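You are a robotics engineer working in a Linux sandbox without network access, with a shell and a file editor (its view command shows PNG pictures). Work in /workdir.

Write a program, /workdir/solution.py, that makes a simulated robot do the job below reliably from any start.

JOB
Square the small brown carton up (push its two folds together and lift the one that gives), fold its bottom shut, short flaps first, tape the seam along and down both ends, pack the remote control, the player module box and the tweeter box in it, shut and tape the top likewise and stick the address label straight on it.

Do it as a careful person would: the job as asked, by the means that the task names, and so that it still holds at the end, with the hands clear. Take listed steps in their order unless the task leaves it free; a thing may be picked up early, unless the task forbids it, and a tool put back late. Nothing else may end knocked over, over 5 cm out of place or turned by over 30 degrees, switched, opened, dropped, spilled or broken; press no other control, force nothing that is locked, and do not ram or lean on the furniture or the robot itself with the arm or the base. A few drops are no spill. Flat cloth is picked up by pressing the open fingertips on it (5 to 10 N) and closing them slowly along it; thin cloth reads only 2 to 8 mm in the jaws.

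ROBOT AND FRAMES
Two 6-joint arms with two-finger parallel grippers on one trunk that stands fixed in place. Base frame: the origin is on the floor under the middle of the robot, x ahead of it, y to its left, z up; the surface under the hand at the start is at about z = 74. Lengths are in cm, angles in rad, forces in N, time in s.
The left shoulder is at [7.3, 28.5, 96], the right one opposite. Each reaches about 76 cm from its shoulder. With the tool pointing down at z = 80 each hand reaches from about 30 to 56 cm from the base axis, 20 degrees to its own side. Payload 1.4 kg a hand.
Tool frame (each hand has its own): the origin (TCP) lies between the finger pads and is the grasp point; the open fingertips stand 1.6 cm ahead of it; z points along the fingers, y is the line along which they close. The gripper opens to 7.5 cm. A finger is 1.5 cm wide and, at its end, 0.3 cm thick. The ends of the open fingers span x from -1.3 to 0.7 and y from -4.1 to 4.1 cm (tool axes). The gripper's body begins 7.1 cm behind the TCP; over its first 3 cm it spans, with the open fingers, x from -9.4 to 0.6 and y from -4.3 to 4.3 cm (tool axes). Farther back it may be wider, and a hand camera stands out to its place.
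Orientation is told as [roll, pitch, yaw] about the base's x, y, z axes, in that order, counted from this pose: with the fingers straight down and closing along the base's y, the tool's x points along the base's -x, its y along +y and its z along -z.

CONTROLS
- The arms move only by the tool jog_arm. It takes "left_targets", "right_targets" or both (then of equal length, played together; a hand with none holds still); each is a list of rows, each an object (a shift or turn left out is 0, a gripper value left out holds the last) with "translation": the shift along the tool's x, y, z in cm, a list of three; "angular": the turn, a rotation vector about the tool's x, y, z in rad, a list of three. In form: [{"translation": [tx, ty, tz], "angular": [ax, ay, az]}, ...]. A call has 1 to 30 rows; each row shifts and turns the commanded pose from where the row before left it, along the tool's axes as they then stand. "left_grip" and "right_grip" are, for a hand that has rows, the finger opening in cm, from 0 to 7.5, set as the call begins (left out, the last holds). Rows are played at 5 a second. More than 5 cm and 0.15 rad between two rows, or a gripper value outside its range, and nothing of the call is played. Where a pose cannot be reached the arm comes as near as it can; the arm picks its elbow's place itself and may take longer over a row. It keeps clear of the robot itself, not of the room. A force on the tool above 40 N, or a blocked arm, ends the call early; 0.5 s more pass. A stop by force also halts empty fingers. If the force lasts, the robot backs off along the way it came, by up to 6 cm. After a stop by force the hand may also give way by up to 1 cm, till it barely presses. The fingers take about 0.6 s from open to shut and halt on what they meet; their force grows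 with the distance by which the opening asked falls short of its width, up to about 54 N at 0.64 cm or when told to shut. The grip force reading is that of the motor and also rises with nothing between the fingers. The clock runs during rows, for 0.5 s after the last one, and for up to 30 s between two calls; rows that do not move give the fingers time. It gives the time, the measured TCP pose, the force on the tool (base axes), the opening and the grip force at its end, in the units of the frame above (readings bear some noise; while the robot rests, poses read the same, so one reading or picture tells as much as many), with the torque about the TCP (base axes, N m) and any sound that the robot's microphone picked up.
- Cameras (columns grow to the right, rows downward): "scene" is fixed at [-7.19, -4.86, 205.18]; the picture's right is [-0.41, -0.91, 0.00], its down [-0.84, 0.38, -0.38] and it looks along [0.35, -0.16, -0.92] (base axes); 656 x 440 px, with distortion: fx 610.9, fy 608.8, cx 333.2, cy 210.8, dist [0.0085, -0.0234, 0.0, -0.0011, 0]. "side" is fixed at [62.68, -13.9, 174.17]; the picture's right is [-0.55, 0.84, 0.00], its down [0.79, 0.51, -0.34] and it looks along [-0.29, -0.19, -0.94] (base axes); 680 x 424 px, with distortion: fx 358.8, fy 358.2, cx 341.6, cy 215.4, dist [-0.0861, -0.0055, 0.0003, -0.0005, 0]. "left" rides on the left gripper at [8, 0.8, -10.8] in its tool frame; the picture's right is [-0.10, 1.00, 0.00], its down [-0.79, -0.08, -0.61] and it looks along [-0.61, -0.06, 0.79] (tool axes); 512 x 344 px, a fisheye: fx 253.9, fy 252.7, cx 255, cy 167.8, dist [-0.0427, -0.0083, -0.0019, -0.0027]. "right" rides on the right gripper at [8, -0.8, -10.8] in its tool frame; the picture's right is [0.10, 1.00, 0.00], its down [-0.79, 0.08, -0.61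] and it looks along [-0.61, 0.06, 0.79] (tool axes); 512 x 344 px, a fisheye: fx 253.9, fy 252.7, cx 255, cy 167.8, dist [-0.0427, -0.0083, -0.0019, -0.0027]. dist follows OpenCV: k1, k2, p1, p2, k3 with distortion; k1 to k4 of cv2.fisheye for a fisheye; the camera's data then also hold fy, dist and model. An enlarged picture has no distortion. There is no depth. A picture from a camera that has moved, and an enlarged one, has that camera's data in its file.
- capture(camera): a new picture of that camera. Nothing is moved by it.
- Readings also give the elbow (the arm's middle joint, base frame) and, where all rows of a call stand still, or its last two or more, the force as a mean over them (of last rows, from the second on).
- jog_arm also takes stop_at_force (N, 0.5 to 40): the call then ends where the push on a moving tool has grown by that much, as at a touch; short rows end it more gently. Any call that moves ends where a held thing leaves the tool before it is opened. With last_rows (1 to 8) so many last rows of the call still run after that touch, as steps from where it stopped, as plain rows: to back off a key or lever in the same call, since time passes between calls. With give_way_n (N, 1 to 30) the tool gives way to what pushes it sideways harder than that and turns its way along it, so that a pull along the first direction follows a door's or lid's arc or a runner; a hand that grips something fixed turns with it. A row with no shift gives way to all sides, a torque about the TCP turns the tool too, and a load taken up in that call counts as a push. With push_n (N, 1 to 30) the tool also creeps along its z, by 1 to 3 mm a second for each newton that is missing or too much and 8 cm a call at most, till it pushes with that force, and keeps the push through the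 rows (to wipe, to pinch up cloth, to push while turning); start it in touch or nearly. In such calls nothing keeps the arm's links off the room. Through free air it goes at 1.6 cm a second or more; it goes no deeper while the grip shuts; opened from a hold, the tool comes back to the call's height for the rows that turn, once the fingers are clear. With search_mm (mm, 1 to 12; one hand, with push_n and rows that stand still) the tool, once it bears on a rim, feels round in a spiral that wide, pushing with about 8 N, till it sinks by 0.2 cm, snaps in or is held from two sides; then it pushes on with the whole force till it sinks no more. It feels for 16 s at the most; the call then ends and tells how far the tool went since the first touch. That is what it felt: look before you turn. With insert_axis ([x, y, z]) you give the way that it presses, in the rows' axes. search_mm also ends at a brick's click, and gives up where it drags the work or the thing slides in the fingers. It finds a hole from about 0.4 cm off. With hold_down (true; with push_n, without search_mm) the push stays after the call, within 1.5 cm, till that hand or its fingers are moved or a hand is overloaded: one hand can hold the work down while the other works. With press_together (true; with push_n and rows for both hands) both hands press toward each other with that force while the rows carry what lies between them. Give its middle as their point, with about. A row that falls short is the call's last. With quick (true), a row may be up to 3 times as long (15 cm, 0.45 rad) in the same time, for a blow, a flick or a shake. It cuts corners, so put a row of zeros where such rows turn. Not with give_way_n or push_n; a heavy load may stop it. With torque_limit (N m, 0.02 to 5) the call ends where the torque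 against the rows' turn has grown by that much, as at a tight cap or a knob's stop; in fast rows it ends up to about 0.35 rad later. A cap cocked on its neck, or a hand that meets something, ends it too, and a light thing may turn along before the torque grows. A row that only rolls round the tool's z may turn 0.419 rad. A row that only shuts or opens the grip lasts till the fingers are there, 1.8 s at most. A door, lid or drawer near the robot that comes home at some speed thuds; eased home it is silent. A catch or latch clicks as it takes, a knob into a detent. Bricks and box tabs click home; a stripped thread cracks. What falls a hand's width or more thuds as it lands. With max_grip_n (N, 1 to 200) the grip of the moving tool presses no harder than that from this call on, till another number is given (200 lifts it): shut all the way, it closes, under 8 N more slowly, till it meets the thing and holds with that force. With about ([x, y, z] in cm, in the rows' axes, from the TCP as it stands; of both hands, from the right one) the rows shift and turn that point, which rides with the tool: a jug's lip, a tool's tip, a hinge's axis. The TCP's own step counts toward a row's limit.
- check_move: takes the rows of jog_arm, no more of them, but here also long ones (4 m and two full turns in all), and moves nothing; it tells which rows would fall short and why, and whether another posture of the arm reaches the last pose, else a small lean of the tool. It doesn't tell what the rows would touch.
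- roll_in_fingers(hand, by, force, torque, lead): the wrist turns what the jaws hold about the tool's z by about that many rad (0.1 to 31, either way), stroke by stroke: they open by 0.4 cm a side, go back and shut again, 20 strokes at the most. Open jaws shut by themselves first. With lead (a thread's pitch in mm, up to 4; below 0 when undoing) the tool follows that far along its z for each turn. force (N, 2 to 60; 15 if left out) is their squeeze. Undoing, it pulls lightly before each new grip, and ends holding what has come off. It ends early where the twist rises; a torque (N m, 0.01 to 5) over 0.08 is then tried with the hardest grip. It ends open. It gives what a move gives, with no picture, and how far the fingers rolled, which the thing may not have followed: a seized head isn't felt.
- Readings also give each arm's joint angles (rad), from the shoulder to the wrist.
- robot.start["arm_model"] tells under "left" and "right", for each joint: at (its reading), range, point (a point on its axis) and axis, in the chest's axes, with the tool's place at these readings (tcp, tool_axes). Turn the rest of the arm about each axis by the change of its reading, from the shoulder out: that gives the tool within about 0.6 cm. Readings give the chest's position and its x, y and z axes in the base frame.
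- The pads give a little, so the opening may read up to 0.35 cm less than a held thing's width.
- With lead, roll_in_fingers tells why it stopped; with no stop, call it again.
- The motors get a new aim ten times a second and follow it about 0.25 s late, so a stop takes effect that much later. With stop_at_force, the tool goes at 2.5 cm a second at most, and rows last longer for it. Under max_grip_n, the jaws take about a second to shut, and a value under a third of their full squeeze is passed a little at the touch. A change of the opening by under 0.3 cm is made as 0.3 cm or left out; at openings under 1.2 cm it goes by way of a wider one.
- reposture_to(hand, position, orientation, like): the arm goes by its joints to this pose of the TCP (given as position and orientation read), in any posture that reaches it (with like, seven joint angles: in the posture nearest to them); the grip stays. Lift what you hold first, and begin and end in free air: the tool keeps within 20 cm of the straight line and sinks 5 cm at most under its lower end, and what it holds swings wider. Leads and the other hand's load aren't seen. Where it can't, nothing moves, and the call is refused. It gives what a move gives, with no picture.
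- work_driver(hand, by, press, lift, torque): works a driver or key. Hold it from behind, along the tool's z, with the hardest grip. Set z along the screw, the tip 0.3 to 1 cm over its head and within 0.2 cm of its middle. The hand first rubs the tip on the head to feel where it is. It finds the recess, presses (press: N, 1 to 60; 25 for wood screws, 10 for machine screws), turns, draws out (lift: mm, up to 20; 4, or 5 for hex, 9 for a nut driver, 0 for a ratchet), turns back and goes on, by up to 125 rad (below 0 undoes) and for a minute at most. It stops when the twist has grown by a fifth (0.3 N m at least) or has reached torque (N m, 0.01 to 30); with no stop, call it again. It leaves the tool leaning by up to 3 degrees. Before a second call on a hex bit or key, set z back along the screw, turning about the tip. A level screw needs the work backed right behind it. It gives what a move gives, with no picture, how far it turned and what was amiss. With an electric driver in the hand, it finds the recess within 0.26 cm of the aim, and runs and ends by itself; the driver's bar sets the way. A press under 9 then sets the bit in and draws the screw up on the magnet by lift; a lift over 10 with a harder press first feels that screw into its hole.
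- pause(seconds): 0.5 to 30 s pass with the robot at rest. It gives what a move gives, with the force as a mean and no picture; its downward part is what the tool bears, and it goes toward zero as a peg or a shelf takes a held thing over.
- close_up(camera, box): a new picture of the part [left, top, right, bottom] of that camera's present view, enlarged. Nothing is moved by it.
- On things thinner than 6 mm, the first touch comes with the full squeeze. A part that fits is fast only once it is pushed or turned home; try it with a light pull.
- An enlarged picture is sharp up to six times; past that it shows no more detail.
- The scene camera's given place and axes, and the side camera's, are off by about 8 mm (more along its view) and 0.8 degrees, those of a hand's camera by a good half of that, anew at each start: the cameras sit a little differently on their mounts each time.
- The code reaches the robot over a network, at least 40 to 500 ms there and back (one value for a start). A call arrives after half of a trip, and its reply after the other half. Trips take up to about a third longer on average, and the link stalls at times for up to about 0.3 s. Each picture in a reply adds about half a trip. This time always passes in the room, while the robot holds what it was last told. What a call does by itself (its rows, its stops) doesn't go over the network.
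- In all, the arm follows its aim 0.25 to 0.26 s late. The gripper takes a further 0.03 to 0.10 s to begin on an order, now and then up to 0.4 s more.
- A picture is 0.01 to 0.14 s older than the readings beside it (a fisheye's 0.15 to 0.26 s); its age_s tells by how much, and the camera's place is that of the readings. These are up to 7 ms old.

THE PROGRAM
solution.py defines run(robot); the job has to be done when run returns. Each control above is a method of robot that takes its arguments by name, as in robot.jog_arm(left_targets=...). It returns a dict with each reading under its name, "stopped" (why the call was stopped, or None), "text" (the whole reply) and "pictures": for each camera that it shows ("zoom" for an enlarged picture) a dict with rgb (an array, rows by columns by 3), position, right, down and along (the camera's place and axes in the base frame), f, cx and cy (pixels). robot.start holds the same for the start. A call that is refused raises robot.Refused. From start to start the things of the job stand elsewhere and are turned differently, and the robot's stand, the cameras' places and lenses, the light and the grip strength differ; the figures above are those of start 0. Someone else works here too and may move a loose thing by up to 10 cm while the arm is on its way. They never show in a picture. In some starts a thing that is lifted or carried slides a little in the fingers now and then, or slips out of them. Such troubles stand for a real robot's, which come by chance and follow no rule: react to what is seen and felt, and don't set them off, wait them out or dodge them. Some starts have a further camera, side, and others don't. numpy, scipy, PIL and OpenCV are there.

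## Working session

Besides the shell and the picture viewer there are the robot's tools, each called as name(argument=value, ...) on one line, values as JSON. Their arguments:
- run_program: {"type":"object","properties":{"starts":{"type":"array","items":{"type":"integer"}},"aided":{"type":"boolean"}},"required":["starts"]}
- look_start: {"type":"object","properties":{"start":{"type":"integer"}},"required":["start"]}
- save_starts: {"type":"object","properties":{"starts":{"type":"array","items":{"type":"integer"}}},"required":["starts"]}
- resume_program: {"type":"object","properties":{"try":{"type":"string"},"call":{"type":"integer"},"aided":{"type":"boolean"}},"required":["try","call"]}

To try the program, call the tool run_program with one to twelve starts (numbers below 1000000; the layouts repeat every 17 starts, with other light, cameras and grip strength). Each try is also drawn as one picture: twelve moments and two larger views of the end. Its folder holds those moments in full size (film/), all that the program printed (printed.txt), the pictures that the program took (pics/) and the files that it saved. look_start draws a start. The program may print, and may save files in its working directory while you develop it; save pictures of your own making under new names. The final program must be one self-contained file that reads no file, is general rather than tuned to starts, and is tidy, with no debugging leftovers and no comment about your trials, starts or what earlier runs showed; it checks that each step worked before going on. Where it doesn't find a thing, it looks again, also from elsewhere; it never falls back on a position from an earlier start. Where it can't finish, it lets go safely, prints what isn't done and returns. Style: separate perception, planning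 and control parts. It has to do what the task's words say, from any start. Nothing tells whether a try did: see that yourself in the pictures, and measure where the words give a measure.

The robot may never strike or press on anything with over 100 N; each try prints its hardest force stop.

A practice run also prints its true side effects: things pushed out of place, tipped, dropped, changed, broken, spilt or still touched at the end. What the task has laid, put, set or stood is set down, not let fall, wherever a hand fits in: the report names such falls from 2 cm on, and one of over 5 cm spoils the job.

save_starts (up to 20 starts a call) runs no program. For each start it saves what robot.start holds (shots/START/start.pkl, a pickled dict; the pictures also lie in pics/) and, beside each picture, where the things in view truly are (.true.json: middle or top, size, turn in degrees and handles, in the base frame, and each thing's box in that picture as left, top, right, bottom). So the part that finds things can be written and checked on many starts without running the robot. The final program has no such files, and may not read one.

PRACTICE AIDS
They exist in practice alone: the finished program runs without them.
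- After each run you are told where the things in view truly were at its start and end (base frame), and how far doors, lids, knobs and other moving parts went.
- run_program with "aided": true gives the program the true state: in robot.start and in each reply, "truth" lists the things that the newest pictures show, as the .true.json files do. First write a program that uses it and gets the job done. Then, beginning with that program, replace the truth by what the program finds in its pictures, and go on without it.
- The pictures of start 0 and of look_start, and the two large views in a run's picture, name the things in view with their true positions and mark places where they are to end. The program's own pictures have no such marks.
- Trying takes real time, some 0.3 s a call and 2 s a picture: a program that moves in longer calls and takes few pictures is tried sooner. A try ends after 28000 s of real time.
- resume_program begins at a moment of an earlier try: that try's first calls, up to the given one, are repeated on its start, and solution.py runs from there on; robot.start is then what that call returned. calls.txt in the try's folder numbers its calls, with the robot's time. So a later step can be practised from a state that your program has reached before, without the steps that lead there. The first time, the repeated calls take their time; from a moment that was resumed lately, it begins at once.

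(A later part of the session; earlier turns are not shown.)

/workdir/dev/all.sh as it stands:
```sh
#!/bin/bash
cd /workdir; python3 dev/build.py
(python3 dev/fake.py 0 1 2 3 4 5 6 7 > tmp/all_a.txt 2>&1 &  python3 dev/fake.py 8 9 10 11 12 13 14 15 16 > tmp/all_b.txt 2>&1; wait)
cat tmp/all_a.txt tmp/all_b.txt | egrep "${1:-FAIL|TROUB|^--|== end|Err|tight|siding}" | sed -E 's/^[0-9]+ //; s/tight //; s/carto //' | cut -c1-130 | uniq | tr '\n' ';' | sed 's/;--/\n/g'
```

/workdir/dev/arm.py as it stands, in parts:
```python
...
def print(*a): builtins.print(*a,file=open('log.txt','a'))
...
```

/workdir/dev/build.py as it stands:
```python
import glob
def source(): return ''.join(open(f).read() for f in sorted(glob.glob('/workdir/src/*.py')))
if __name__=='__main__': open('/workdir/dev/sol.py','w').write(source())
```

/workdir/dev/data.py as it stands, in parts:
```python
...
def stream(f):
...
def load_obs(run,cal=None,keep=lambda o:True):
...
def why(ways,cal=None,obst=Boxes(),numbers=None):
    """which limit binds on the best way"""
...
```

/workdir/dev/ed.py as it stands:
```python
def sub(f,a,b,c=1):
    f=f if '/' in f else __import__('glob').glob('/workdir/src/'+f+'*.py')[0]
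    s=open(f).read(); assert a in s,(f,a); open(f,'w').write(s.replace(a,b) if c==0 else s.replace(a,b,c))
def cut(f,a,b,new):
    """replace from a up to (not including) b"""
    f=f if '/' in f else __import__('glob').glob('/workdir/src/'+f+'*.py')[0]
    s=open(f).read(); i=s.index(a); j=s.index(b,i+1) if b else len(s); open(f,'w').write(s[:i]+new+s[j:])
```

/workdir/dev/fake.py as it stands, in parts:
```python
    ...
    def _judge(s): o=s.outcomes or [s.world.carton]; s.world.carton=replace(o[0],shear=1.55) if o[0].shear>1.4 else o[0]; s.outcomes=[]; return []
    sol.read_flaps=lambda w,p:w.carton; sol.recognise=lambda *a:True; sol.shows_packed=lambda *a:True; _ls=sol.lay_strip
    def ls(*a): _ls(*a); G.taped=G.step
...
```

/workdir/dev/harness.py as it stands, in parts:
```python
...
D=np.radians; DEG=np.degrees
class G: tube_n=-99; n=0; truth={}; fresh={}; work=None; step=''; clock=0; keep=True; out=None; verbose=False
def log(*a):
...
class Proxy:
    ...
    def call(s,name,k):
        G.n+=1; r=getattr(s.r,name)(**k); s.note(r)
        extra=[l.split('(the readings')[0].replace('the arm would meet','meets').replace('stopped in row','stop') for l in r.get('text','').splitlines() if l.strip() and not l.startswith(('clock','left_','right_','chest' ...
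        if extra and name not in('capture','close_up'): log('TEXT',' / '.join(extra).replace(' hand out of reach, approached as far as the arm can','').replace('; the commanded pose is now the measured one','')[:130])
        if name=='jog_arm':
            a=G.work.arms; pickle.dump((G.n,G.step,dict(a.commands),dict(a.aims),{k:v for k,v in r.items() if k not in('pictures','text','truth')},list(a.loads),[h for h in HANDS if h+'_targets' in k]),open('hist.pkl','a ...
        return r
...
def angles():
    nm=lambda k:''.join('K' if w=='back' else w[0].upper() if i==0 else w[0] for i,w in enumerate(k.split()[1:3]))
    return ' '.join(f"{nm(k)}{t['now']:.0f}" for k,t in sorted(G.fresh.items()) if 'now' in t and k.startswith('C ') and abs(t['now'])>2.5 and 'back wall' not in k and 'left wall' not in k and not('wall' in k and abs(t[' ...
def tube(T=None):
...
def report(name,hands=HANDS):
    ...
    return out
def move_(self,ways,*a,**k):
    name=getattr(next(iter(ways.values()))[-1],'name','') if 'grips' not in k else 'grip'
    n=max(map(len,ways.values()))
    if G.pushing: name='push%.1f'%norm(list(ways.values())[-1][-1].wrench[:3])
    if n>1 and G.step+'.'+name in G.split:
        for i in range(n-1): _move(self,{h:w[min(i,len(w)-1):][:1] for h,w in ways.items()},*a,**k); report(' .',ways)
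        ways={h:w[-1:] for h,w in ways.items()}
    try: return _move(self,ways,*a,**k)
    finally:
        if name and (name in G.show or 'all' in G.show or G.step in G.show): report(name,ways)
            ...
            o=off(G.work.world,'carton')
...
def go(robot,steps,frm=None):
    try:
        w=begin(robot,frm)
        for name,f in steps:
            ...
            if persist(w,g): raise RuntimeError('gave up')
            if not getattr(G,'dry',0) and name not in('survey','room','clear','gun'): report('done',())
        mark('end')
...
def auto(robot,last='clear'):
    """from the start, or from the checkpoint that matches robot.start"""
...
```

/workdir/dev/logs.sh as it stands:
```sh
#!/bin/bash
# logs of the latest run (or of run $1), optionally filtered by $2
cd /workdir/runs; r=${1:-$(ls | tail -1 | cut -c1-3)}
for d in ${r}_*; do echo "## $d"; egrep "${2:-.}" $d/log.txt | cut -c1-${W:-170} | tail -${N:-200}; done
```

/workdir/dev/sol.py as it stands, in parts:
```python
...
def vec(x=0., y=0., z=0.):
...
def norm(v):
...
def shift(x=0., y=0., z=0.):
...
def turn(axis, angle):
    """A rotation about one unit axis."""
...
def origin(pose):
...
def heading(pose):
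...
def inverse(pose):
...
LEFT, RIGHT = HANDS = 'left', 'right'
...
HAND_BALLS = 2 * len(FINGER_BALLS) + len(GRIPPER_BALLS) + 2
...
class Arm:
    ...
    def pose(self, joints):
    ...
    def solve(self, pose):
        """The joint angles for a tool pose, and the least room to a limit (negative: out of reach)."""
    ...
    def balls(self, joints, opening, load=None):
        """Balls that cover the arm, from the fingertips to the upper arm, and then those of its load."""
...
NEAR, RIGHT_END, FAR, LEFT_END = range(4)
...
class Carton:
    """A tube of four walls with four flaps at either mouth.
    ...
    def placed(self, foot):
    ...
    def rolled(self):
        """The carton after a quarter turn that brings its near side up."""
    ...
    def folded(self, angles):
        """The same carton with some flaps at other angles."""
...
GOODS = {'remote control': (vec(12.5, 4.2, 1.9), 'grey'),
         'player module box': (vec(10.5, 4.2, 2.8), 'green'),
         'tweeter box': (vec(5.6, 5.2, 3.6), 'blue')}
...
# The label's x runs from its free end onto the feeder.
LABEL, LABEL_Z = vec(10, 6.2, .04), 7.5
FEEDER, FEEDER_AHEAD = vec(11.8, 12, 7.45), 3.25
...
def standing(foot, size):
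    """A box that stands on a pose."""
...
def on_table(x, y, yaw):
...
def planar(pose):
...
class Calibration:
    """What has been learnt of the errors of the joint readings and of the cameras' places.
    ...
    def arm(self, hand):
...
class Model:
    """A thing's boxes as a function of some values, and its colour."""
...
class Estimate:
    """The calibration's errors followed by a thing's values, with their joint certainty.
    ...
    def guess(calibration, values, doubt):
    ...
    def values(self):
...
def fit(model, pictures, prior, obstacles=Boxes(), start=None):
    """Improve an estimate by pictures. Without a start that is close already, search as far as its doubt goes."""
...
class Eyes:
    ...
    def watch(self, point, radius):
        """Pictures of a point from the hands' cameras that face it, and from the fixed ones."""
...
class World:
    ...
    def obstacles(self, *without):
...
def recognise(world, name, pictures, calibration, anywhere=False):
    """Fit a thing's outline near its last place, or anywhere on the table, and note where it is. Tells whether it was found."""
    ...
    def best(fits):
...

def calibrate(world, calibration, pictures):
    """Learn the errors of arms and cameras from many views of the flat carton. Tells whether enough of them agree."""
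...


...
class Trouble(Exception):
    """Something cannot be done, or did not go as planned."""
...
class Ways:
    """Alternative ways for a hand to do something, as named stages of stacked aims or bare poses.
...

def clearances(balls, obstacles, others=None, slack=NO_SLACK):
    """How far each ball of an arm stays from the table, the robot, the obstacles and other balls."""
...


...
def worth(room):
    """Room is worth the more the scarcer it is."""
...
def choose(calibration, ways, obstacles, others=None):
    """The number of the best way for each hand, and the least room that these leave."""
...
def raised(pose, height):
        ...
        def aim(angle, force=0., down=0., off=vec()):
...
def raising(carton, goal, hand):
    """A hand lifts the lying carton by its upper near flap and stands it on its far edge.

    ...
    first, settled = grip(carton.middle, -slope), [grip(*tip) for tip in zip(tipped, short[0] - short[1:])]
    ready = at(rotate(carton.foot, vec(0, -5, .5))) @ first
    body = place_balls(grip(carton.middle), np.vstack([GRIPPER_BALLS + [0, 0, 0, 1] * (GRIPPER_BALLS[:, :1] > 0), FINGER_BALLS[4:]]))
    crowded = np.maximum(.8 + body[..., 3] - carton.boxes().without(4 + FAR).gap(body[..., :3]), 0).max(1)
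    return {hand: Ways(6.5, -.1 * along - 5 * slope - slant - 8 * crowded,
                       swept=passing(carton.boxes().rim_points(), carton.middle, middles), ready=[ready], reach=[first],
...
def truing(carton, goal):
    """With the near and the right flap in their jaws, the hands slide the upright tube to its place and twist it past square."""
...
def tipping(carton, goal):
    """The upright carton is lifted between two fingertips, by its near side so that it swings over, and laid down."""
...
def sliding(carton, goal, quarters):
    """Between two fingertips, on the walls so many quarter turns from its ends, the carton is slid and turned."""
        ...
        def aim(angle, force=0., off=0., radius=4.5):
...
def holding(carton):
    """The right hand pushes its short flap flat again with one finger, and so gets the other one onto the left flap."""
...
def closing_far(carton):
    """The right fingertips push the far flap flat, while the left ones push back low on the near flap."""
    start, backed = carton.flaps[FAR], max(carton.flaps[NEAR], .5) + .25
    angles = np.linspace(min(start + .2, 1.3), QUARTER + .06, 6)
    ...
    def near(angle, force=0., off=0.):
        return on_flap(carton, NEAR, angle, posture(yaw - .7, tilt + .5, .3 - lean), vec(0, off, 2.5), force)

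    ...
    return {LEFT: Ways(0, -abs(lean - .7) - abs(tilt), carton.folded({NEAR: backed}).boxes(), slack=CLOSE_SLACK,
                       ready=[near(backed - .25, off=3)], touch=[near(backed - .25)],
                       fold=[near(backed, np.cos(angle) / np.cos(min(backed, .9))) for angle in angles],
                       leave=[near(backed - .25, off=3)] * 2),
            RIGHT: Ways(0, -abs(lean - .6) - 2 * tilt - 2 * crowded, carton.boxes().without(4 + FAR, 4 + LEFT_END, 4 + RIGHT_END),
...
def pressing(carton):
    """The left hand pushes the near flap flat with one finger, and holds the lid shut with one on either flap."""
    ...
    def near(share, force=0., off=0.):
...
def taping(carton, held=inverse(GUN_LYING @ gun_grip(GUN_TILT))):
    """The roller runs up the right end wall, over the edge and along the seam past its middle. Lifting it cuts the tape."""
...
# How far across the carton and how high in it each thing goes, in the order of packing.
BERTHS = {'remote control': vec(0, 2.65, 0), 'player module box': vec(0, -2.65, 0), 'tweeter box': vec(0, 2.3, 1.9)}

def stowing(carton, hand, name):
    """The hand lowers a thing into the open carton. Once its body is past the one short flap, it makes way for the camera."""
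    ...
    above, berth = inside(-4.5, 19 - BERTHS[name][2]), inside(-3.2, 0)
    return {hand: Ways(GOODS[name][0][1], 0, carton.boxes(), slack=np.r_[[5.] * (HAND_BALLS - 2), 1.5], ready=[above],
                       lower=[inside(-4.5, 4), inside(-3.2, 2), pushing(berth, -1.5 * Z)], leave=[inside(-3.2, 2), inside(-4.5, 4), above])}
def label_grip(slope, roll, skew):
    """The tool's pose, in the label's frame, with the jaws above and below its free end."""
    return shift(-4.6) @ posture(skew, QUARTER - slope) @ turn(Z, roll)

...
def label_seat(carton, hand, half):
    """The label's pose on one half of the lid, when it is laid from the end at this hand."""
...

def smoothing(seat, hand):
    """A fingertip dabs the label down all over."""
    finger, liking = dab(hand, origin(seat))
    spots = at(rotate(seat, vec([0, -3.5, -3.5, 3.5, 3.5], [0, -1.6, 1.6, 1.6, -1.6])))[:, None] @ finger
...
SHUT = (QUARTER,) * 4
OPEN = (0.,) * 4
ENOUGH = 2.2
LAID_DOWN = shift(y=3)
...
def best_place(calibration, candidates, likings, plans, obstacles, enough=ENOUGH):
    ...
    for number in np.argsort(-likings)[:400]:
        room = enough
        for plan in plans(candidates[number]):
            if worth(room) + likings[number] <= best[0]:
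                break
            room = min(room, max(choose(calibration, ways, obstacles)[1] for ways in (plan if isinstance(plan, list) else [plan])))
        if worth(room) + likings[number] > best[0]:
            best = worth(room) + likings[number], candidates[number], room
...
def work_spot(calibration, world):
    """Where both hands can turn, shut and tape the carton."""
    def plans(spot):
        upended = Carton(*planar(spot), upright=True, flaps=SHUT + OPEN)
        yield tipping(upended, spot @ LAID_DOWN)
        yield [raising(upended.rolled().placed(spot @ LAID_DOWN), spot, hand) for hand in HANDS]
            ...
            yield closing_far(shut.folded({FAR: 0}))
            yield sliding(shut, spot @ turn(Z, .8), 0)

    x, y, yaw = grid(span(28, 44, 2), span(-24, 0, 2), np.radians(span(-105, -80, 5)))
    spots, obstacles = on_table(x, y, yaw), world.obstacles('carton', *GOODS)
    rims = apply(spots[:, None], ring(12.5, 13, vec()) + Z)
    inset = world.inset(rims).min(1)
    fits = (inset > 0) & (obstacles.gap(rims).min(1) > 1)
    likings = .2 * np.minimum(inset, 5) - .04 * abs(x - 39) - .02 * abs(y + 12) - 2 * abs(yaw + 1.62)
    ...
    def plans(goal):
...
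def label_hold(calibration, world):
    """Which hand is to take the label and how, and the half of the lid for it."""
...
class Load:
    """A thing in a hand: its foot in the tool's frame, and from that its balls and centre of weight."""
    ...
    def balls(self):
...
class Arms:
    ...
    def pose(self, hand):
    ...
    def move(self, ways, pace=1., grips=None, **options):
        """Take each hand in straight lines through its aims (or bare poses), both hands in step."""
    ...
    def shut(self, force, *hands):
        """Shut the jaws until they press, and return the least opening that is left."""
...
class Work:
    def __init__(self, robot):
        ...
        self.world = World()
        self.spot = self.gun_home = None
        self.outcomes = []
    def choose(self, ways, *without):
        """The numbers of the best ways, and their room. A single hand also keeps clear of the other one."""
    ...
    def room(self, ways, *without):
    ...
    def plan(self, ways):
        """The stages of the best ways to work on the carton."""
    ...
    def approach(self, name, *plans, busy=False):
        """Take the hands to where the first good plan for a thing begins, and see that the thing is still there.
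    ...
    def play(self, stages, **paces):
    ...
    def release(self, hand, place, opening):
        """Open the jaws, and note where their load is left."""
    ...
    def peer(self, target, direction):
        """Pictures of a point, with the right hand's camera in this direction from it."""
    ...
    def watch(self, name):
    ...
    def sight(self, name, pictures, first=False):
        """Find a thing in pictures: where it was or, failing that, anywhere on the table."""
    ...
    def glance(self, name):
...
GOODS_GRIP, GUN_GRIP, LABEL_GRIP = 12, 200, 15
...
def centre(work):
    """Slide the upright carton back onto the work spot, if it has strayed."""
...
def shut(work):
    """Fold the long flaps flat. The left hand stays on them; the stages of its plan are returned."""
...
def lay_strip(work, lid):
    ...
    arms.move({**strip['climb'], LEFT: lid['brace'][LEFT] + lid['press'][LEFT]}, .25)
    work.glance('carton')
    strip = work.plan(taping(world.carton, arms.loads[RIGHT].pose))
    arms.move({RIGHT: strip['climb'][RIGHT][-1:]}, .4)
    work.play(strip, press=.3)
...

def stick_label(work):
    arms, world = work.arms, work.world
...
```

resume_program(try="063_start1", call=546, aided=true)

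```text
start 1: the program ran to its end; ended at 1255 s after 406 calls; force stops 0; side effects: none; picture: runs/064_start1/film.png
truly, at the start (base frame, cm): remote control middle [50.0, -16.0, 74.9], turned -176.0 degrees; small brown carton inside top [29.7, -10.9, 81.3], turned -137.0 degrees; player module box middle [51.9, 10.0, 75.4], turned -178.0 degrees; tweeter box middle [55.0, -4.6, 75.8], turned 89.0 degrees; address label middle [65.9, -10.6, 81.5], turned -131.0 degrees; small brown carton front top flap middle [38.3, -20.1, 74.2], turned to 0.0 degrees (shut 90.0, open 0.0); small brown carton left top flap middle [40.3, -17.7, 74.8], turned to 0.0 degrees (shut 90.0, open 0.0); small brown carton left wall middle [34.8, -11.9, 74.8], turned to 2.0 degrees (shut 90.0, open 0.0); small brown carton back top flap middle [28.1, -29.6, 75.1], turned to 0.0 degrees (shut 90.0, open 0.0); small brown carton back wall middle [22.4, -23.5, 75.1], turned to 178.0 degrees (shut 90.0, open 0.0); small brown carton right top flap middle [25.6, -31.4, 74.4], turned to -0.0 degrees (shut 90.0, open 0.0); small brown carton left bottom flap middle [29.4, -6.1, 74.8], turned to 0.0 degrees (shut 90.0, open 0.0); small brown carton front bottom flap middle [26.9, -7.8, 74.2], turned to 0.0 degrees (shut 90.0, open 0.0); small brown carton back bottom flap middle [16.7, -17.4, 75.1], turned to 0.0 degrees (shut 90.0, open 0.0); carton leaflet middle [52.9, -49.6, 87.3], turned -133.0 degrees; label feeder middle [68.4, -12.8, 77.7], turned -131.0 degrees
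truly, at the end (base frame, cm): small brown carton middle [49.0, -11.9, 79.0], turned -91.0 degrees; address label middle [38.2, -12.1, 84.0], turned 179.0 degrees; small brown carton back top flap middle [38.2, -11.7, 83.8], turned to 90.3 degrees (shut 90.0, open 0.0); small brown carton right top flap middle [41.7, -18.4, 83.4], turned to 90.0 degrees (shut 90.0, open 0.0); small brown carton front top flap middle [45.4, -11.8, 83.8], turned to 90.3 degrees (shut 90.0, open 0.0); small brown carton back wall middle [34.6, -11.7, 79.0], turned to 90.1 degrees (shut 90.0, open 0.0); small brown carton left top flap middle [41.9, -5.2, 83.4], turned to 90.0 degrees (shut 90.0, open 0.0); small brown carton right wall middle [41.6, -22.0, 79.0], turned to 89.9 degrees (shut 90.0, open 0.0); small brown carton left wall middle [41.9, -1.6, 79.0], turned to 89.9 degrees (shut 90.0, open 0.0); carton leaflet middle [52.9, -49.6, 87.3], turned -133.0 degrees; label feeder middle [68.3, -12.7, 77.7], turned -131.0 degrees
truly, parts that move: small brown carton front top flap turns from 90 (shut) to 0 (open) degrees: 0 at the start, -1.4 to 90.3 on the way, 90.3 at the end; small brown carton left top flap turns from 90 (shut) to 0 (open) degrees: 0 at the start, 0 to 117.8 on the way, 90 at the end; small brown carton left wall turns from 90 (shut) to 0 (open) degrees: 2 at the start, 2 to 135 on the way, 89.9 at the end; small brown carton back top flap turns from 90 (shut) to 0 (open) degrees: 0 at the start, -12 to 90.4 on the way, 90.3 at the end; small brown carton back wall turns from 90 (shut) to 0 (open) degrees: 178 at the start, 45 to 178 on the way, 90.1 at the end; small brown carton right top flap turns from 90 (shut) to 0 (open) degrees: -0 at the start,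 -1.3 to 106.9 on the way, 90 at the end; small brown carton left bottom flap turns from 90 (shut) to 0 (open) degrees: 0 at the start, 0 to 120.3 on the way, 89.7 at the end; small brown carton front bottom flap turns from 90 (shut) to 0 (open) degrees: 0 at the start, -1 to 90.3 on the way, 90 at the end
```

```bash
cd /workdir && dev/logs.sh; python3 - <<'E'
import sys; sys.path.insert(0,'/workdir/dev')
from data import *
print([(o['n'],o['camera'][:2]) for o in stream('/workdir/runs/064_start1/obs.pkl') if o['step'] in('label','clear')])
E
```

```text
## 064_start1
546 == pack3 t=739 cpu=1
579 held twee [-0.4 1.2] 0.00 [-0 0.1 -1]
587 done [43.8 -12.2 5] y100 r-90 Kb90 Fb90 Lb90
587 == seal3 t=780 cpu=5
690 flaps [89 90 21 90] true [90 90 18 91]
690 TROUBLE a flap does not fold seal:2655 shut:2583 check_flaps:2273
698 flaps [50 87 16 87] true [50 87 18 87]
761 TEXT heard: rip
762 TEXT heard: snap, rip
767 TEXT heard: rip, rip
769 TEXT heard: rip, rip
770 TEXT heard: rip, snap
786 done [41.9 -12.2 5] y89 r-90 Kb90 Kt90 Fb90 Ft90 Lb90 Lt90 Rt90
786 == about2 t=1030 cpu=33
823 done [41.8 -11.8 5] y-91 r-90 Kb90 Kt90 Fb90 Ft90 Lb90 Lt90 Rt90
823 == seal4 t=1082 cpu=38
834 see tape * None
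836 see tape * None
872 TEXT heard: rip
873 TEXT heard: snap, rip
878 TEXT heard: rip, rip
880 TEXT heard: rip, rip
881 TEXT heard: snap
897 done [41.8 -11.8 5] y-91 r-90 Kt90 Ft90 Lt90 Rt90
897 == gun t=1195 cpu=51
900 see tape * None
902 see tape * None
907 == label t=1202 cpu=52
947 done [41.8 -11.8 5] y-91 r-90 Kt90 Ft90 Lt90 Rt90
947 == clear t=1253 cpu=54
952 == end t=1254 cpu=55
[(909, 'le'), (910, 'sc'), (911, 'si'), (913, 'sc'), (914, 'si'), (917, 'sc'), (918, 'si'), (920, 'le'), (921, 'ri'), (922, 'sc'), (923, 'si'), (925, 'le'), (926, 'ri'), (927, 'sc'), (928, 'si'), (930, 'le'), (931, 'ri'), (932, 'sc'), (933, 'si'), (937, 'le'), (938, 'ri'), (939, 'sc'), (940, 'si'), (949, 'le'), (950, 'ri'), (951, 'sc'), (952, 'si')]
```

```bash
cd /workdir && python3 dev/obs.py 064_start1 3 400 918 921 926 949 950 952; python3 dev/trace.py 064_start1 640 690 | cut -c1-110; python3 dev/roller.py 064_start1 760 770
```

```text
carton [41.8 -11.7 -92.6]
643  [0.0 0.0] 0 s93 [24 88 -2 77] l[0.1 -9.1 3.7] r[0.5 10.8 4.6]
648 touch [0.0 -0.1] -1 s93 [24 88 0 77] l[0.1 -6.4 2.4] r[0.3 8.6 4.7]
649  [0.0 -0.3] -1 s93 [24 88 1 77] l[0.1 -6.9 2.4]7N r[0.3 8.5 5.2]5N
650  " l[0.2 -7.1 2.1]9N r[0.3 8.5 5.3]6N
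651  [0.0 -0.3] -1 s93 [24 88 2 77] l[0.2 -7.2 2.1]11N r[0.4 8.6 5.3]8N
652  [0.1 -0.2] -1 s92 [24 88 3 77] l[0.3 -7.3 2.0]13N r[0.4 8.6 5.2]9N
653  [0.2 -0.3] -2 s92 [22 87 5 77] l[0.3 -7.4 2.0]13N r[0.7 8.5 5.2]11N
654  [0.2 -0.3] -2 s92 [22 86 6 78] l[0.3 -7.4 2.0]15N r[0.7 8.5 5.2]12N
655  [0.2 -0.3] -2 s92 [22 86 7 78] l[0.3 -7.4 2.0]15N r[0.7 8.4 5.2]12N
656  [0.3 -0.3] -2 s92 [22 86 7 78] l[0.3 -7.4 2.0]15N r[0.7 8.2 5.2]12N
657  [0.3 -0.3] -2 s92 [22 85 9 78] l[0.3 -7.3 2.0]12N r[0.7 8.1 5.3]12N
658  [0.3 -0.3] -2 s91 [22 85 10 79] l[0.3 -7.3 2.0]12N r[0.7 8.0 5.3]12N
659  " l[0.3 -7.3 2.0]12N r[0.8 7.9 5.3]12N
660  [0.3 -0.4] -2 s91 [22 84 12 79] l[0.3 -7.3 2.0]12N r[0.8 7.7 5.2]12N
661  [0.3 -0.4] -2 s91 [22 84 13 80] l[0.2 -7.2 1.9]8N r[0.8 7.5 5.2]12N
662  [0.3 -0.4] -2 s91 [22 84 14 80] l[0.2 -7.2 1.9]8N r[0.8 7.4 5.2]12N
663  [0.3 -0.4] -2 s91 [23 84 15 80] l[0.2 -7.1 1.9]8N r[0.8 7.3 5.2]12N
664  [0.3 -0.4] -2 s91 [23 84 16 81] l[0.2 -7.1 1.9]8N r[0.8 7.0 5.1]12N
665  [0.3 -0.4] -2 s90 [23 83 20 82] l[0.1 -7.0 1.9]4N r[0.7 6.6 4.8]12N
666  [0.3 -0.4] -2 s90 [23 82 24 82] l[0.1 -7.0 1.8]4N r[0.6 6.2 4.5]12N
667  [0.3 -0.4] -2 s90 [24 83 26 83] l[0.1 -6.9 1.8]4N r[0.6 6.0 4.3]12N
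668  [0.3 -0.4] -2 s90 [26 83 28 84] l[-0.0 -6.9 1.8]4N r[0.6 5.8 4.1]12N
669  [0.3 -0.4] -2 s90 [27 85 34 85] l[0.6 -6.5 2.2]1N r[0.8 6.0 3.0]12N
670  " l[0.6 -6.5 2.1]1N r[0.8 6.0 2.9]12N
671  " l[0.6 -6.5 2.1]1N r[0.8 6.0 2.9]12N
672  " l[0.6 -6.5 2.1]1N r[0.8 6.0 2.9]12N
673 leave [0.3 -0.4] -2 s90 [26 85 34 85] l[0.1 -9.1 3.4]
674  " l[-3.3 -4.7 8.7]
679 lower " l[-3.8 -3.7 4.6]
680  [0.3 -0.4] -2 s90 [45 86 34 86] l[-3.8 -2.3 3.5]5N
681  [0.3 -0.4] -2 s90 [59 88 34 88] l[-3.6 -1.5 2.7]5N
682  [0.3 -0.4] -2 s90 [63 88 34 88] l[-3.6 -1.4 2.5]6N
683  [0.3 -0.4] -2 s90 [67 88 34 88] l[-3.5 -1.3 2.3]6N
684  [0.3 -0.4] -2 s90 [90 90 35 90] l[-3.4 -1.8 0.6]7N
685 press " l[-3.0 -2.0 1.0]17N
686 leave [0.4 -1.0] -4 s90 [90 90 18 91] r[3.7 2.1 7.3]
760 ready aim [14.6 -0.  -6. ] is [14.7 -0.2 -6.3] gun err [-0.4  0.6  0.5] carton  
761 touch aim [11.6 -0.  -6. ] is [12.  -0.4 -6.5] gun err [-0.8  0.7  0.4] carton  rip
762 climb aim [ 8.8 -0.   2.3] is [ 8.7 -0.1  2.2] gun err [-0.4  0.5  0.4] carton  snap, rip
766 climb aim [ 8.9 -0.   2.3] is [ 8.9 -0.   2.2] gun err [-0.6  0.5  0.4] carton  
767 press aim [ 4.1 -0.   1.2] is [3.2 0.7 1.9] gun err [-0.1 -0.1 -0.6] carton  rip, rip
769 roll aim [-3.9  0.   1.2] is [-5.6  0.3  1.9] gun err [-0.1  0.1 -0.6] carton [-0.5  0.1 -5. ] rip, rip
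770 cut aim [-4.4  0.  11. ] is [-4.4 -0.3 11. ] gun err [-0.5  0.2  0.2] carton  rip, snap
```

View /workdir/tmp/a.png

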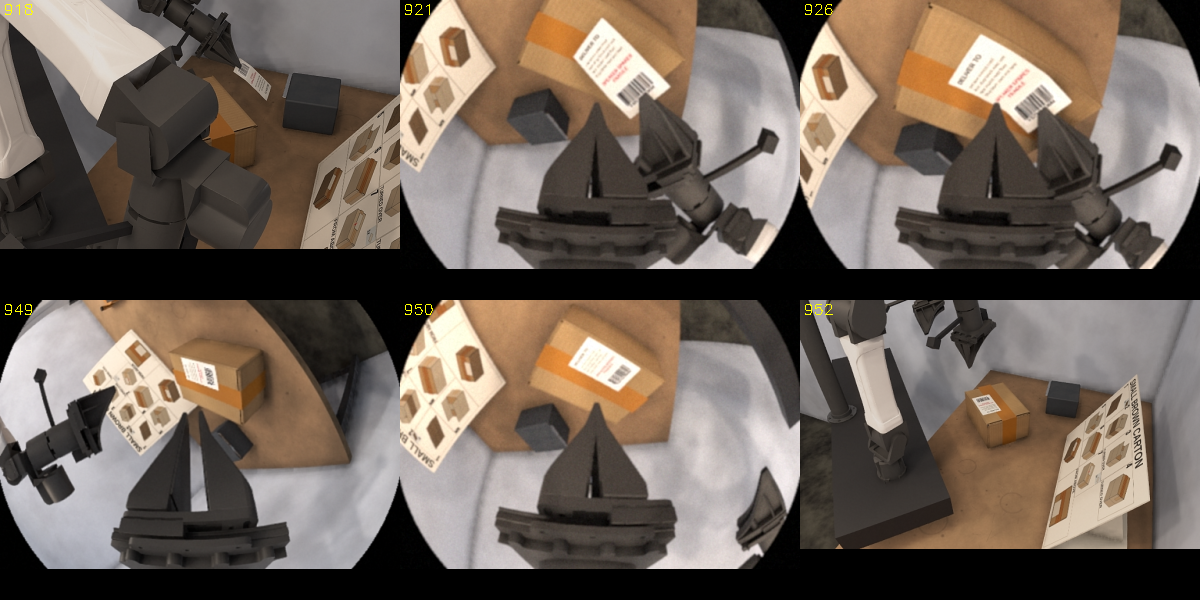

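```bash
cd /workdir && f(){ python3 dev/trace.py $@ | grep "N r" | sed -E 's/ +/ /g; s/\[-?[0-9.]+ (-?[0-9.]+) (-?[0-9.]+)\]/[\1 \2]/g' | cut -c1-100; }; f 063_start0 236 264; echo; f 063_start1 230 262; echo; f 064_start1 700 730
```

```text
252 [-0.0 0.2] -0 s89 [28 83 13 84] l[-6.0 2.5]7N r[7.8 4.5]5N
253 [-0.0 0.2] -0 s89 [30 83 13 85] l[-6.0 2.5]8N r[7.9 4.6]6N
254 [-0.0 0.2] 0 s89 [44 86 13 87] l[-5.4 2.1]8N r[7.8 4.6]6N
255 [-0.0 0.0] -0 s89 [46 86 18 87] l[-5.5 2.1]8N r[7.3 4.6]6N
256 [-0.0 0.0] -0 s89 [47 86 25 87] l[-5.5 2.0]9N r[6.8 4.5]7N
257 [-0.0 0.0] -0 s89 [47 86 42 87] l[-5.5 2.0]7N r[5.6 3.9]7N
258 [-0.0 0.0] -0 s89 [46 88 68 88] l[-5.5 2.0]5N r[3.9 2.4]8N
259 [-0.0 0.0] -0 s89 [41 90 86 89] l[-5.5 2.0]2N r[3.2 0.8]8N
260 [-0.0 0.1] -0 s89 [29 90 90 90] l[-6.2 2.3]1N r[3.1 0.4]7N

233 [-0.2 1.1] -1 s91 [28 86 14 82] l[-5.3 2.4]7N r[8.4 4.3]5N
234 [-0.1 0.8] -1 s91 [29 85 16 82] l[-5.6 2.4]6N r[7.8 4.5]5N
235 [-0.1 0.7] -1 s91 [30 85 17 82] l[-5.6 2.4]7N r[7.8 4.4]6N
236 [-0.1 0.7] -1 s91 [31 86 18 83] l[-5.7 2.4]8N r[7.7 4.4]6N
237 [-0.1 0.7] -1 s91 [32 86 19 83] l[-5.6 2.4]9N r[7.7 4.4]7N
238 [-0.1 0.3] -1 s91 [34 86 23 84] l[-5.8 2.3]8N r[7.0 4.4]7N
239 [-0.0 0.1] -1 s90 [48 87 45 86] l[-5.5 1.9]9N r[5.3 3.4]8N
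240 [-0.0 0.2] -1 s90 [48 88 69 88] l[-5.3 2.0]6N r[3.7 2.1]8N
241 [0.0 0.4] -2 s90 [41 89 82 89] l[-5.3 2.0]3N r[3.5 1.2]7N
242 [0.0 0.6] -1 s90 [30 90 90 90] l[-5.7 2.2]1N r[3.4 0.5]7N

705 slide [-0.0 1.2] 6 s90 [50 87 18 87] l[-0.1 -4.4]4N r[2.2 -4.2]4N
719 [-0.0 1.1] 6 s90 [62 88 36 88] l[-4.2 1.2]7N r[6.8 4.1]5N
720 [-0.0 1.1] 6 s90 [63 88 40 88] l[-4.2 1.2]6N r[6.5 3.9]5N
721 [-0.0 1.1] 6 s90 [62 88 54 88] l[-4.2 1.1]5N r[5.6 3.1]5N
722 [-0.0 1.1] 6 s90 [62 88 68 88] l[-4.2 1.1]3N r[4.9 2.1]6N
723 [-0.0 1.1] 6 s90 [62 89 82 89] l[-4.3 1.1]2N r[4.5 1.0]6N
724 [-0.0 1.2] 6 s90 [53 90 90 90] l[-4.4 1.3]1N r[4.4 0.3]6N
```

```bash
cd /workdir && cat > tmp/e.py <<'E'
import sys; sys.path.insert(0,'dev')
from ed import *
sub('d2',"max(carton.flaps[NEAR], .5) + .25","max(carton.flaps[NEAR] + .25, .8)")
sub('d2',"vec(0, off, 2.5), force)","vec(0, off, 3.4 if backed < 1 else 2.5), force)")
sub('d2',"""ready=[near(backed - .25, off=3)], touch=[near(backed - .25)],""","""ready=[near(resting, off=3)], touch=[near(resting)],""")
sub('d2',"leave=[near(backed - .25, off=3)] * 2)","leave=[near(resting, off=3)] * 2)")
sub('d2',"    start, backed = carton.flaps[FAR], max(carton.flaps[NEAR] + .25, .8)\n","    start, resting = carton.flaps[FAR], carton.flaps[NEAR]\n    backed = max(resting + .25, .8)\n")
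sub('c5','def calibrate(','''def fit_label(world, expected, droop, pictures, calibration):
    """The label's pose near an expected one, or None. It hangs down from its free end by about this droop, which is left out."""
    def varied(along, across, yaw, pitch=0.):
        return expected @ shift(-LABEL_HOLD) @ turn(Z, yaw) @ turn(Y, pitch) @ shift(LABEL_HOLD + along, across)

    for picture in pictures:
        picture.loads = {}
    estimate = fit(Model(lambda *values: standing(varied(*values), LABEL), 'white'), pictures,
                   Estimate.guess(calibration, [0, 0, 0, droop], [1.2, 1.2, .15, .01 + droop / 3]), world.obstacles('carton', 'label'))
    return varied(*estimate.values[:3]) if estimate.support > .35 else None


def calibrate(''')
sub('b_',"LABEL, LABEL_Z = vec(10, 6.2, .04), 7.5","LABEL, LABEL_Z, LABEL_HOLD = vec(10, 6.2, .04), 7.5, 4.6")
sub('d2',"shift(-4.6) @ posture","shift(-LABEL_HOLD) @ posture")
E
python3 tmp/e.py; python3 dev/build.py; cat > tmp/d.py <<'E'
import sys; sys.path.insert(0,'/workdir/dev')
from data import *
import sol
np.set_printoptions(precision=2,suppress=True)
n,w,t=pickle.load(open('/workdir/runs/064_start1/state_clear.pkl','rb')); cal=w.calibration
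_f=sol.fit
def f(*a):
    e=_f(*a); print(' ',e.values,'%.2f'%e.support,end=''); return e
sol.fit=f
for ns,up,droop in (((920,921,922,923),7+1.8,.6),((920,921),8.8,.6),((937,938,939,940),0,0),((937,938),0,0),((909,910,911),0,0)):
    P=load_obs('064_start1',cal,lambda o:o['n'] in ns)[0]; print(P[0].truth['address label']['centre'],P[0].truth['address label']['yaw'])
    for yaw,dy in ((0,0),(.25,0),(-.25,1)):
        seat=label_seat(w.world.carton,LEFT,-1); r=fit_label(w.world,raised(seat,up)@shift(-4.6,dy)@turn(Z,yaw)@shift(4.6),droop,P,cal)
        print(None if r is None else (origin(r),round(np.degrees(heading(r)))))
E
python3 tmp/d.py
```

```text
[38.4, -11.4, 89.9] 179.0
  [ 0.5  0.1 -0.   0.6] 0.62(array([ 38.2, -12.3,  92.8]), -92)
  [ 0.5  0.  -0.3  0.6] 0.61(array([ 38.2, -12.3,  92.8]), -92)
  [ 0.5 -0.9  0.2  0.6] 0.61(array([ 38.3, -12.3,  92.8]), -92)
[38.4, -11.4, 89.9] 179.0
  [ 0.1  0.2 -0.   0.5] 0.42(array([ 38.3, -12. ,  92.8]), -94)
  [-0.1  0.1 -0.3  0.4] 0.35(array([ 38.1, -11.8,  92.8]), -94)
  [ 0.2 -0.6  0.2  0.5] 0.41(array([ 38.3, -12. ,  92.8]), -95)
[38.2, -12.1, 84.0] 179.0
  [ 0.2 -0.2  0.   0. ] 0.84(array([ 38. , -12.1,  84. ]), -91)
  [ 0.2 -0.3 -0.2  0. ] 0.82(array([ 38. , -12.1,  84. ]), -91)
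  [ 0.2 -1.2  0.2  0. ] 0.85(array([ 38. , -12.1,  84. ]), -91)
[38.2, -12.1, 84.0] 179.0
  [ 0.2 -0.2 -0.   0. ] 0.77(array([ 38.1, -12. ,  84. ]), -91)
  [ 0.2 -0.2 -0.2  0. ] 0.76(array([ 38.1, -12. ,  84. ]), -91)
  [ 0.2 -1.1  0.2  0. ] 0.78(array([ 38.1, -12. ,  84. ]), -92)
[65.9, -10.6, 81.5] -131.0
  [0. 0. 0. 0.] 0.00None
  [0. 0. 0. 0.] 0.00None
  [0. 0. 0. 0.] 0.00None
```

```bash
cd /workdir && cat > tmp/e.py <<'E'
import sys; sys.path.insert(0,'dev')
from ed import *
sub('d1','def clearances(','''def displace(stages, hand, motion):
    """Move all aims of a hand by a small motion in the room."""
    for ways in stages.values():
        ways[hand] = [replace(aim, pose=motion @ aim.pose) for aim in ways[hand]]


def clearances(''')
sub('g4','''    work.glance('carton')
    strip = work.plan(taping(world.carton, arms.loads[RIGHT].pose))
''','''    before = world.carton.foot
    work.glance('carton')
    displace(strip, RIGHT, world.carton.foot @ inverse(before))
''')
sub('f_','self.spot = self.gun_home = None','self.spot = self.gun_home = self.label_hold = None')
cut('g5','def stick_label(',None,'''def take_label(work, hand, roll, skew):
    stages = work.approach('label', partial(peeling, hand=hand, roll=roll, skew=skew))
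    work.play(stages, reach=.4)
    work.arms.shut(LABEL_GRIP, hand)
    shape = np.array([[x, y, -.5, 1.8] for x in (-1.5, 1, 3.5) for y in (-1.5, 1.5)])
    work.arms.loads[hand] = Load('label', inverse(label_grip(0, roll, skew)), 0, shape)
    work.play(stages, peel=.3)


def lay_label(work, hand, roll, skew, half):
    arms, world = work.arms, work.world
    stages = work.approach('carton', partial(labelling, hand=hand, roll=roll, skew=skew, half=half))
    seat = label_seat(world.carton, hand, half)
    expected = raised(seat, arms.pose(hand)[2, 3] - seat[2, 3])
    seen = fit_label(world, expected, .6, work.watch('carton'), work.calibration)
    if seen is not None:
        displace(stages, hand, expected @ inverse(seen))
    elif recognise(world, 'label', work.watch('label'), work.calibration):
        work.release(hand, world.places['label'], 3)
        raise Trouble('the label stays on its feeder')
    work.play(stages, ready=.5, lay=.3, press=.4)
    work.release(hand, world.places['label'], .8)
    work.play(stages, free=.4, leave=.7)


def stuck_label(work):
    """The label's pose on the lid, or None."""
    (hand, _, _), half = work.label_hold
    pictures = work.peer(origin(work.world.carton.top), Z)
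    work.sight('carton', pictures)
    return fit_label(work.world, label_seat(work.world.carton, hand, half), 0, pictures, work.calibration)


def stick_label(work):
    world, stuck = work.world, None
    if work.label_hold and not work.arms.loads:
        stuck = stuck_label(work)
    if stuck is None:
        if not work.arms.loads:
            centre(work)
            work.label_hold = label_hold(work.calibration, world)
            take_label(work, *work.label_hold[0])
        lay_label(work, *work.label_hold[0], work.label_hold[1])
        stuck = stuck_label(work)
    if stuck is None:
        raise Trouble('the label does not show on the lid')
    on_lid = inverse(world.carton.top) @ stuck
    dabs = work.approach('carton', *(partial(smoothing, label=on_lid, hand=hand) for hand in (RIGHT, LEFT)))
    for stage in dabs.values():
        work.arms.move(stage, .5)
''')
sub('d2','''def smoothing(seat, hand):
    """A fingertip dabs the label down all over."""
''','''def smoothing(carton, label, hand):
    """A fingertip dabs the label, at this pose on the lid, down all over."""
    seat = carton.top @ label
''')
sub('d3','''            yield sliding(shut, spot @ turn(Z, .8), 0)
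''','''            yield sliding(shut, spot @ turn(Z, .8), 0)
            yield holding(shut.folded({NEAR: 0, FAR: 0}))
            yield pressing(shut.folded({NEAR: .5}))
        yield truing(replace(upended, flaps=OPEN + OPEN), spot)
        for name in BERTHS:
            yield [stowing(replace(upended, flaps=OPEN + SHUT), hand, name) for hand in HANDS]
''')
H='/workdir/dev/harness.py'
sub(H,'def move_(','''def displace_(stages,hand,motion):
    if norm(origin(motion@stages['ready'][hand][0].pose)-origin(stages['ready'][hand][0].pose))>.9: log('displace',origin(motion@stages['ready'][hand][0].pose)-origin(stages['ready'][hand][0].pose),DEG(heading(motion)))
    for name,ways in stages.items():
        ways[hand]=[replace(a,pose=motion@a.pose) for a in ways[hand]]
        for a in ways[hand]: a.name=name
sol.displace=displace_
def move_(''')
sub(H,"if extra and name not in('capture','close_up'): log(","""extra=[l for l in extra if 'stops so far' not in l]
        if len(extra)==1 and extra[0].startswith('heard') and set(extra[0][7:].split(', '))<={'rip','snap'}: G.sounds+=''.join(w[0] for w in extra[0][7:].split(', '))+'.'; extra=[]
        if extra and name not in('capture','close_up'): log(""")
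sub(H,"class G: ","class G: sounds=''; ")
sub(H,"not in('survey','room','clear','gun'): report('done',())","not in('survey','room','clear','gun') and (G.sounds or 'done' in G.show): report('done '+G.sounds,()); G.sounds=''")
sub(H,"and abs(t['now'])>2.5 and","and abs(t['now'])>2.5 and abs(t['now']-90)>1.5 and")
E
python3 tmp/e.py; dev/all.sh
```

```text
Still running in the background as job /tmp/bash_jobs.1000/8f67150ca83c (pid 8001).
```

```bash
cd /workdir && egrep "^--|== (square|end)" tmp/all_a.txt tmp/all_b.txt -h | tr '\n' ' '; uptime; ps aux --sort=-%cpu | head -4 | cut -c1-150
```

```text
 01:21:11 up  4:37,  0 users,  load average: 2.04, 1.78, 1.02
USER       PID %CPU %MEM    VSZ   RSS TTY      STAT START   TIME COMMAND
```

```bash
cd /workdir && kill -- -$(cat /tmp/bash_jobs.1000/8f67150ca83c/pid); cat > tmp/d.py <<'E'
import sys; sys.path.insert(0,'/workdir/dev')
from data import *
import sol,time
W=pickle.load(open('/workdir/tmp/worlds.pkl','rb')); _bp=sol.best_place
def bp(cal,c,l,plans,o,e=ENOUGH):
    cnt=[0]
    def pl(x):
        cnt[0]+=1
        if time.process_time()-t>25: return iter([list(plans(c[np.argmin(l)]))[0]][:0]+[]) if 0 else (_ for _ in ()).throw(TimeoutError())
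        return plans(x)
    t=time.process_time()
    try: r=_bp(cal,c,l,pl,o,e)
    except TimeoutError: r=c[np.argmax(l)]
    print(np.round(planar(r),1),cnt[0],'%.0fs'%(time.process_time()-t),' '.join('%.1f'%max(choose(cal,w,o)[1] for w in (p if isinstance(p,list) else [p])) for p in plans(r))); return r
sol.best_place=bp
for n in map(int,sys.argv[1:]): work_spot(Calibration(),W[n])
E
python3 tmp/d.py 0 5 2
```

```text
[ 40.  -18.   -1.7] 82 25s 2.3 1.1 3.0 3.0 2.9 3.0 3.0 2.9 3.0 3.0 3.0 2.9 3.0 3.0 3.0 3.0 3.0 -1.1 1.7 2.3
[ 36.  -12.   -1.7] 137 25s -1.5 0.5 2.5 2.4 2.9 2.9 2.0 2.9 3.0 3.0 2.6 2.9 3.0 2.0 3.0 3.0 3.0 -0.8 -0.8 -0.1
[ 38.  -12.   -1.7] 75 25s 1.8 0.7 3.0 2.2 2.9 3.0 3.0 2.9 3.0 3.0 2.2 2.9 3.0 3.0 3.0 3.0 3.0 -0.8 -0.7 0.1
```

```bash
cd /workdir && cat > tmp/d2.py <<'E'
import sys; sys.path.insert(0,'/workdir/dev')
from data import *
np.set_printoptions(precision=1,suppress=True)
W=pickle.load(open('/workdir/tmp/worlds.pkl','rb')); spot=on_table(40,-18,-1.66); o=W[0].obstacles('carton',*GOODS)
up=Carton(*planar(spot),upright=True,flaps=SHUT+OPEN)
why(raising(up.rolled().placed(spot@LAID_DOWN),spot,LEFT),None,o)
c=replace(up,flaps=OPEN+SHUT)
for name in BERTHS:
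  for h in HANDS:
    w=stowing(c,h,name)[h]; a=Calibration().arm(h); q,r=a.solve(w.poses); g=clearances(a.balls(q,w.opening),o+w.avoid,None,w.slack)
    print(name[:4],h[0],'reach',r.min(1),'gap',g.min((1,2)),g.min(1).argmin(1),q[:,3].ravel())
E
python3 tmp/d2.py
```

```text
room 1.1 {'left': np.int64(8)}
l ready  [ 28. -17.  89.] z [ 0.6 -0.7 -0.2] q [-1.4  0.7  2.2 -1.  -0.5  1.2] reach 5.9 gap 1.1@15
l reach  [ 33. -17.  89.] z [ 0.6 -0.7 -0.2] q [-1.2  0.7  2.1 -1.  -0.4  1.3] reach 6.1 gap 4.0@32
l swing  [ 33. -17.  95.] z [ 0.7 -0.7 -0.1] q [-1.2  0.6  2.1 -1.  -0.4  1.4] reach 6.2 gap 7.2@39
l swing  [ 35. -18.  99.] z [ 0.6 -0.7 -0.4] q [-1.2  0.4  1.8 -0.3 -0.2  1.1] reach 11.7 gap 7.4@39
l swing  [ 37. -18.  99.] z [ 0.4 -0.7 -0.6] q [-1.1  0.5  1.6  0.1 -0.   0.9] reach 10.9 gap 7.1@39
l swing  [ 42. -18.  95.] z [ 0.2 -0.7 -0.7] q [-0.9  0.8  1.   0.6  0.3  0.8] reach 3.7 gap 6.1@39
l swing  [ 42. -18.  93.] z [ 0.2 -0.7 -0.7] q [-0.9  0.8  1.1  0.5  0.3  0.8] reach 4.5 gap 6.1@39
l settle [ 45. -18.  91.] z [ 0.2 -0.7 -0.7] q [-0.9  0.9  0.9  0.5  0.4  0.8] reach 3.1 gap 6.1@39
l settle [ 47. -19.  89.] z [ 0.2 -0.7 -0.7] q [-0.8  1.   0.8  0.6  0.4  0.8] reach 1.9 gap 6.1@39
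l leave  [ 47. -17.  97.] z [ 0.2 -0.7 -0.7] q [-0.8  0.9  0.7  0.8  0.4  0.8] reach 1.2 gap 6.0@39
swept 9.3 liking -2.2
remo l reach [-15.6  -6.1] gap [2.2 0.5] [31 31] [-1.   1.5  0.2  1.6 -0.2  0.7 -0.9  1.5  0.2  1.2  0.2 -2.4]
remo r reach [2.3 1. ] gap [-1.1 -1.4] [31 31] [ 0.2  0.7  1.9  0.4 -0.3  1.8  0.4  0.8  1.6  0.9  0.3 -1. ]
play l reach [-12.8  -4.6] gap [-0.8  4. ] [31 32] [-1.1  1.5  0.2  1.6 -0.2  0.6 -0.9  1.2  0.9  0.8  0.2 -2.4]
play r reach [1.7 1.5] gap [ 3.7 -0.2] [31 31] [ 0.2  0.5  2.2  0.3 -0.3  1.9  0.5  0.7  1.8  0.8  0.2 -0.9]
twee l reach [-15.8  -6.4] gap [2.3 3.3] [31 31] [-1.   1.5  0.2  1.7 -0.2  0.6 -0.9  1.5  0.2  1.2  0.2 -2.4]
twee r reach [2.3 0.4] gap [2.3 1.4] [31 31] [ 0.2  0.6  1.9  0.5 -0.3  1.8  0.4  0.8  1.6  0.9  0.3 -1. ]
```

```bash
cd /workdir && cat > tmp/e.py <<'E'
import sys; sys.path.insert(0,'dev')
from ed import *
sub('d2',"{'remote control': vec(0, 2.65, 0), 'player module box': vec(0, -2.65, 0), 'tweeter box': vec(0, 2.3, 1.9)}","{'remote control': vec(0, -2.6, 0), 'player module box': vec(0, 2.6, .5), 'tweeter box': vec(0, -2.5, 1.9)}")
sub('d2',"slack=np.r_[[5.] * (HAND_BALLS - 2), 1.5]","slack=np.r_[[5.] * (HAND_BALLS - 2), 3]")
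sub('d2',"Ways(6.5, -.1 * along","Ways(5.5, -.1 * along"); sub('d2',"vec(0, -5, .5))) @ first","vec(0, -4.5, .7))) @ first")
sub('d3','''        for name in BERTHS:
            yield [stowing(replace(upended, flaps=OPEN + SHUT), hand, name) for hand in HANDS]
''','')
sub('d3','''        yield tipping(upended''','''        for name in BERTHS:
            yield [stowing(replace(upended, flaps=OPEN + SHUT), hand, name) for hand in HANDS]
        yield tipping(upended''')
sub('d3','''        room = enough
        for plan in plans(candidates[number]):
            if worth(room) + likings[number] <= best[0]:
                break
            room''','''        room, untried = enough, plans(candidates[number])
        while worth(room) + likings[number] > best[0] + .15 and (plan := next(untried, None)):
            room''')
sub('d3',"        if worth(room) + likings[number] > best[0]:","        if worth(room) + likings[number] > best[0] + .15:")
E
python3 tmp/e.py; python3 dev/build.py; (python3 tmp/d.py 0 1 2 3 4 5 6 7 8 > tmp/o1 & python3 tmp/d.py 9 10 11 12 13 14 15 16 > tmp/o2; wait); cat tmp/o1 tmp/o2 | sed 's/3\.0/+/g; s/2\.[5-9]/+/g' | tr -s ' '
```

```text
[ 40. -18. -1.7] 270 1s 1.7 1.6 1.7 2.3 1.9 + + + + + + + + + + + + + + +
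[ 40. -24. -1.7] 400 3s + 1.4 + 2.3 2.0 + + + + 2.2 + + + + + + 1.5 + + +
[ 40. -14. -1.6] 400 3s 1.5 1.6 1.5 + 1.9 + + + + + + + + + + + + + + +
[ 40. -24. -1.7] 229 1s + 1.5 + + + + + + + + + + + + + + + + + +
[ 38. -22. -1.7] 400 1s + 1.4 + + 1.6 + + + + + + + + + + + + + + +
[40. -6. -1.4] 315 11s 1.4 1.6 1.4 1.2 + + + + + 1.7 + + + + + + 1.3 + + +
[ 38. -22. -1.7] 138 1s + 1.4 + + 1.6 + + + + + + + + + + + + + + +
[ 36. -18. -1.6] 224 3s + 1.5 + 1.1 1.1 2.3 + + + 1.7 + + + + + + + + + +
[ 38. -20. -1.7] 346 1s 2.4 1.5 2.4 2.1 1.5 + + + + + + + + + + + + + + +
[ 40. -14. -1.6] 400 4s 1.5 1.6 1.5 + 1.9 + + + + + + + + + + + + + + +
[ 40. -14. -1.6] 400 3s 1.5 1.6 1.5 + 1.9 + + + + + + + + + + + + + + +
[ 40. -14. -1.6] 400 4s 1.5 1.6 1.5 + 1.9 + + + + + + + + + + + + + + +
[ 40. -14. -1.6] 340 2s 1.5 1.6 1.5 + 1.9 + + + + + + + + + + + + + + +
[ 40. -18. -1.7] 311 2s 1.7 1.6 1.7 2.3 1.9 + + + + + + + + + + + + + + +
[ 40. -18. -1.7] 270 2s 1.7 1.6 1.7 2.3 1.9 + + + + + + + + + + + + + + +
[30. -8. -1.5] 154 8s 0.4 0.8 0.8 0.6 -0.0 2.0 2.0 + + 1.1 + + + + + + 1.2 + + +
[ 38. -20. -1.6] 400 4s + 1.4 + 1.2 1.5 + + + + 1.2 + + + + + + + + + +
```

```bash
cd /workdir && cat > solution.py <<'E'
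import sys; sys.path.insert(0,'/workdir/dev')
from harness import *
G.abort=False; G.patience=5
def run(robot): auto(robot)
E
sed -i 's/sol.shows_packed=lambda \*a:True;/sol.shows_packed=lambda *a:True; sol.fit_label=lambda w,e,*a:e;/' dev/fake.py; dev/all.sh "FAIL|TROUB|^--|Err|tight"
```

```text
-- 0;pack1 remot lift 0.17
 1
 2
 3
 4
 5
 6
 7;up1 settle 0.36
 8
 9
 10
 11
 12
 13
 14;TROUBLE the flat carton does not come to its place make_room:2441;label label reach -0.12
 15;square lift -0.19;up1 settle -0.26;up2 settle -0.02
 16;
```

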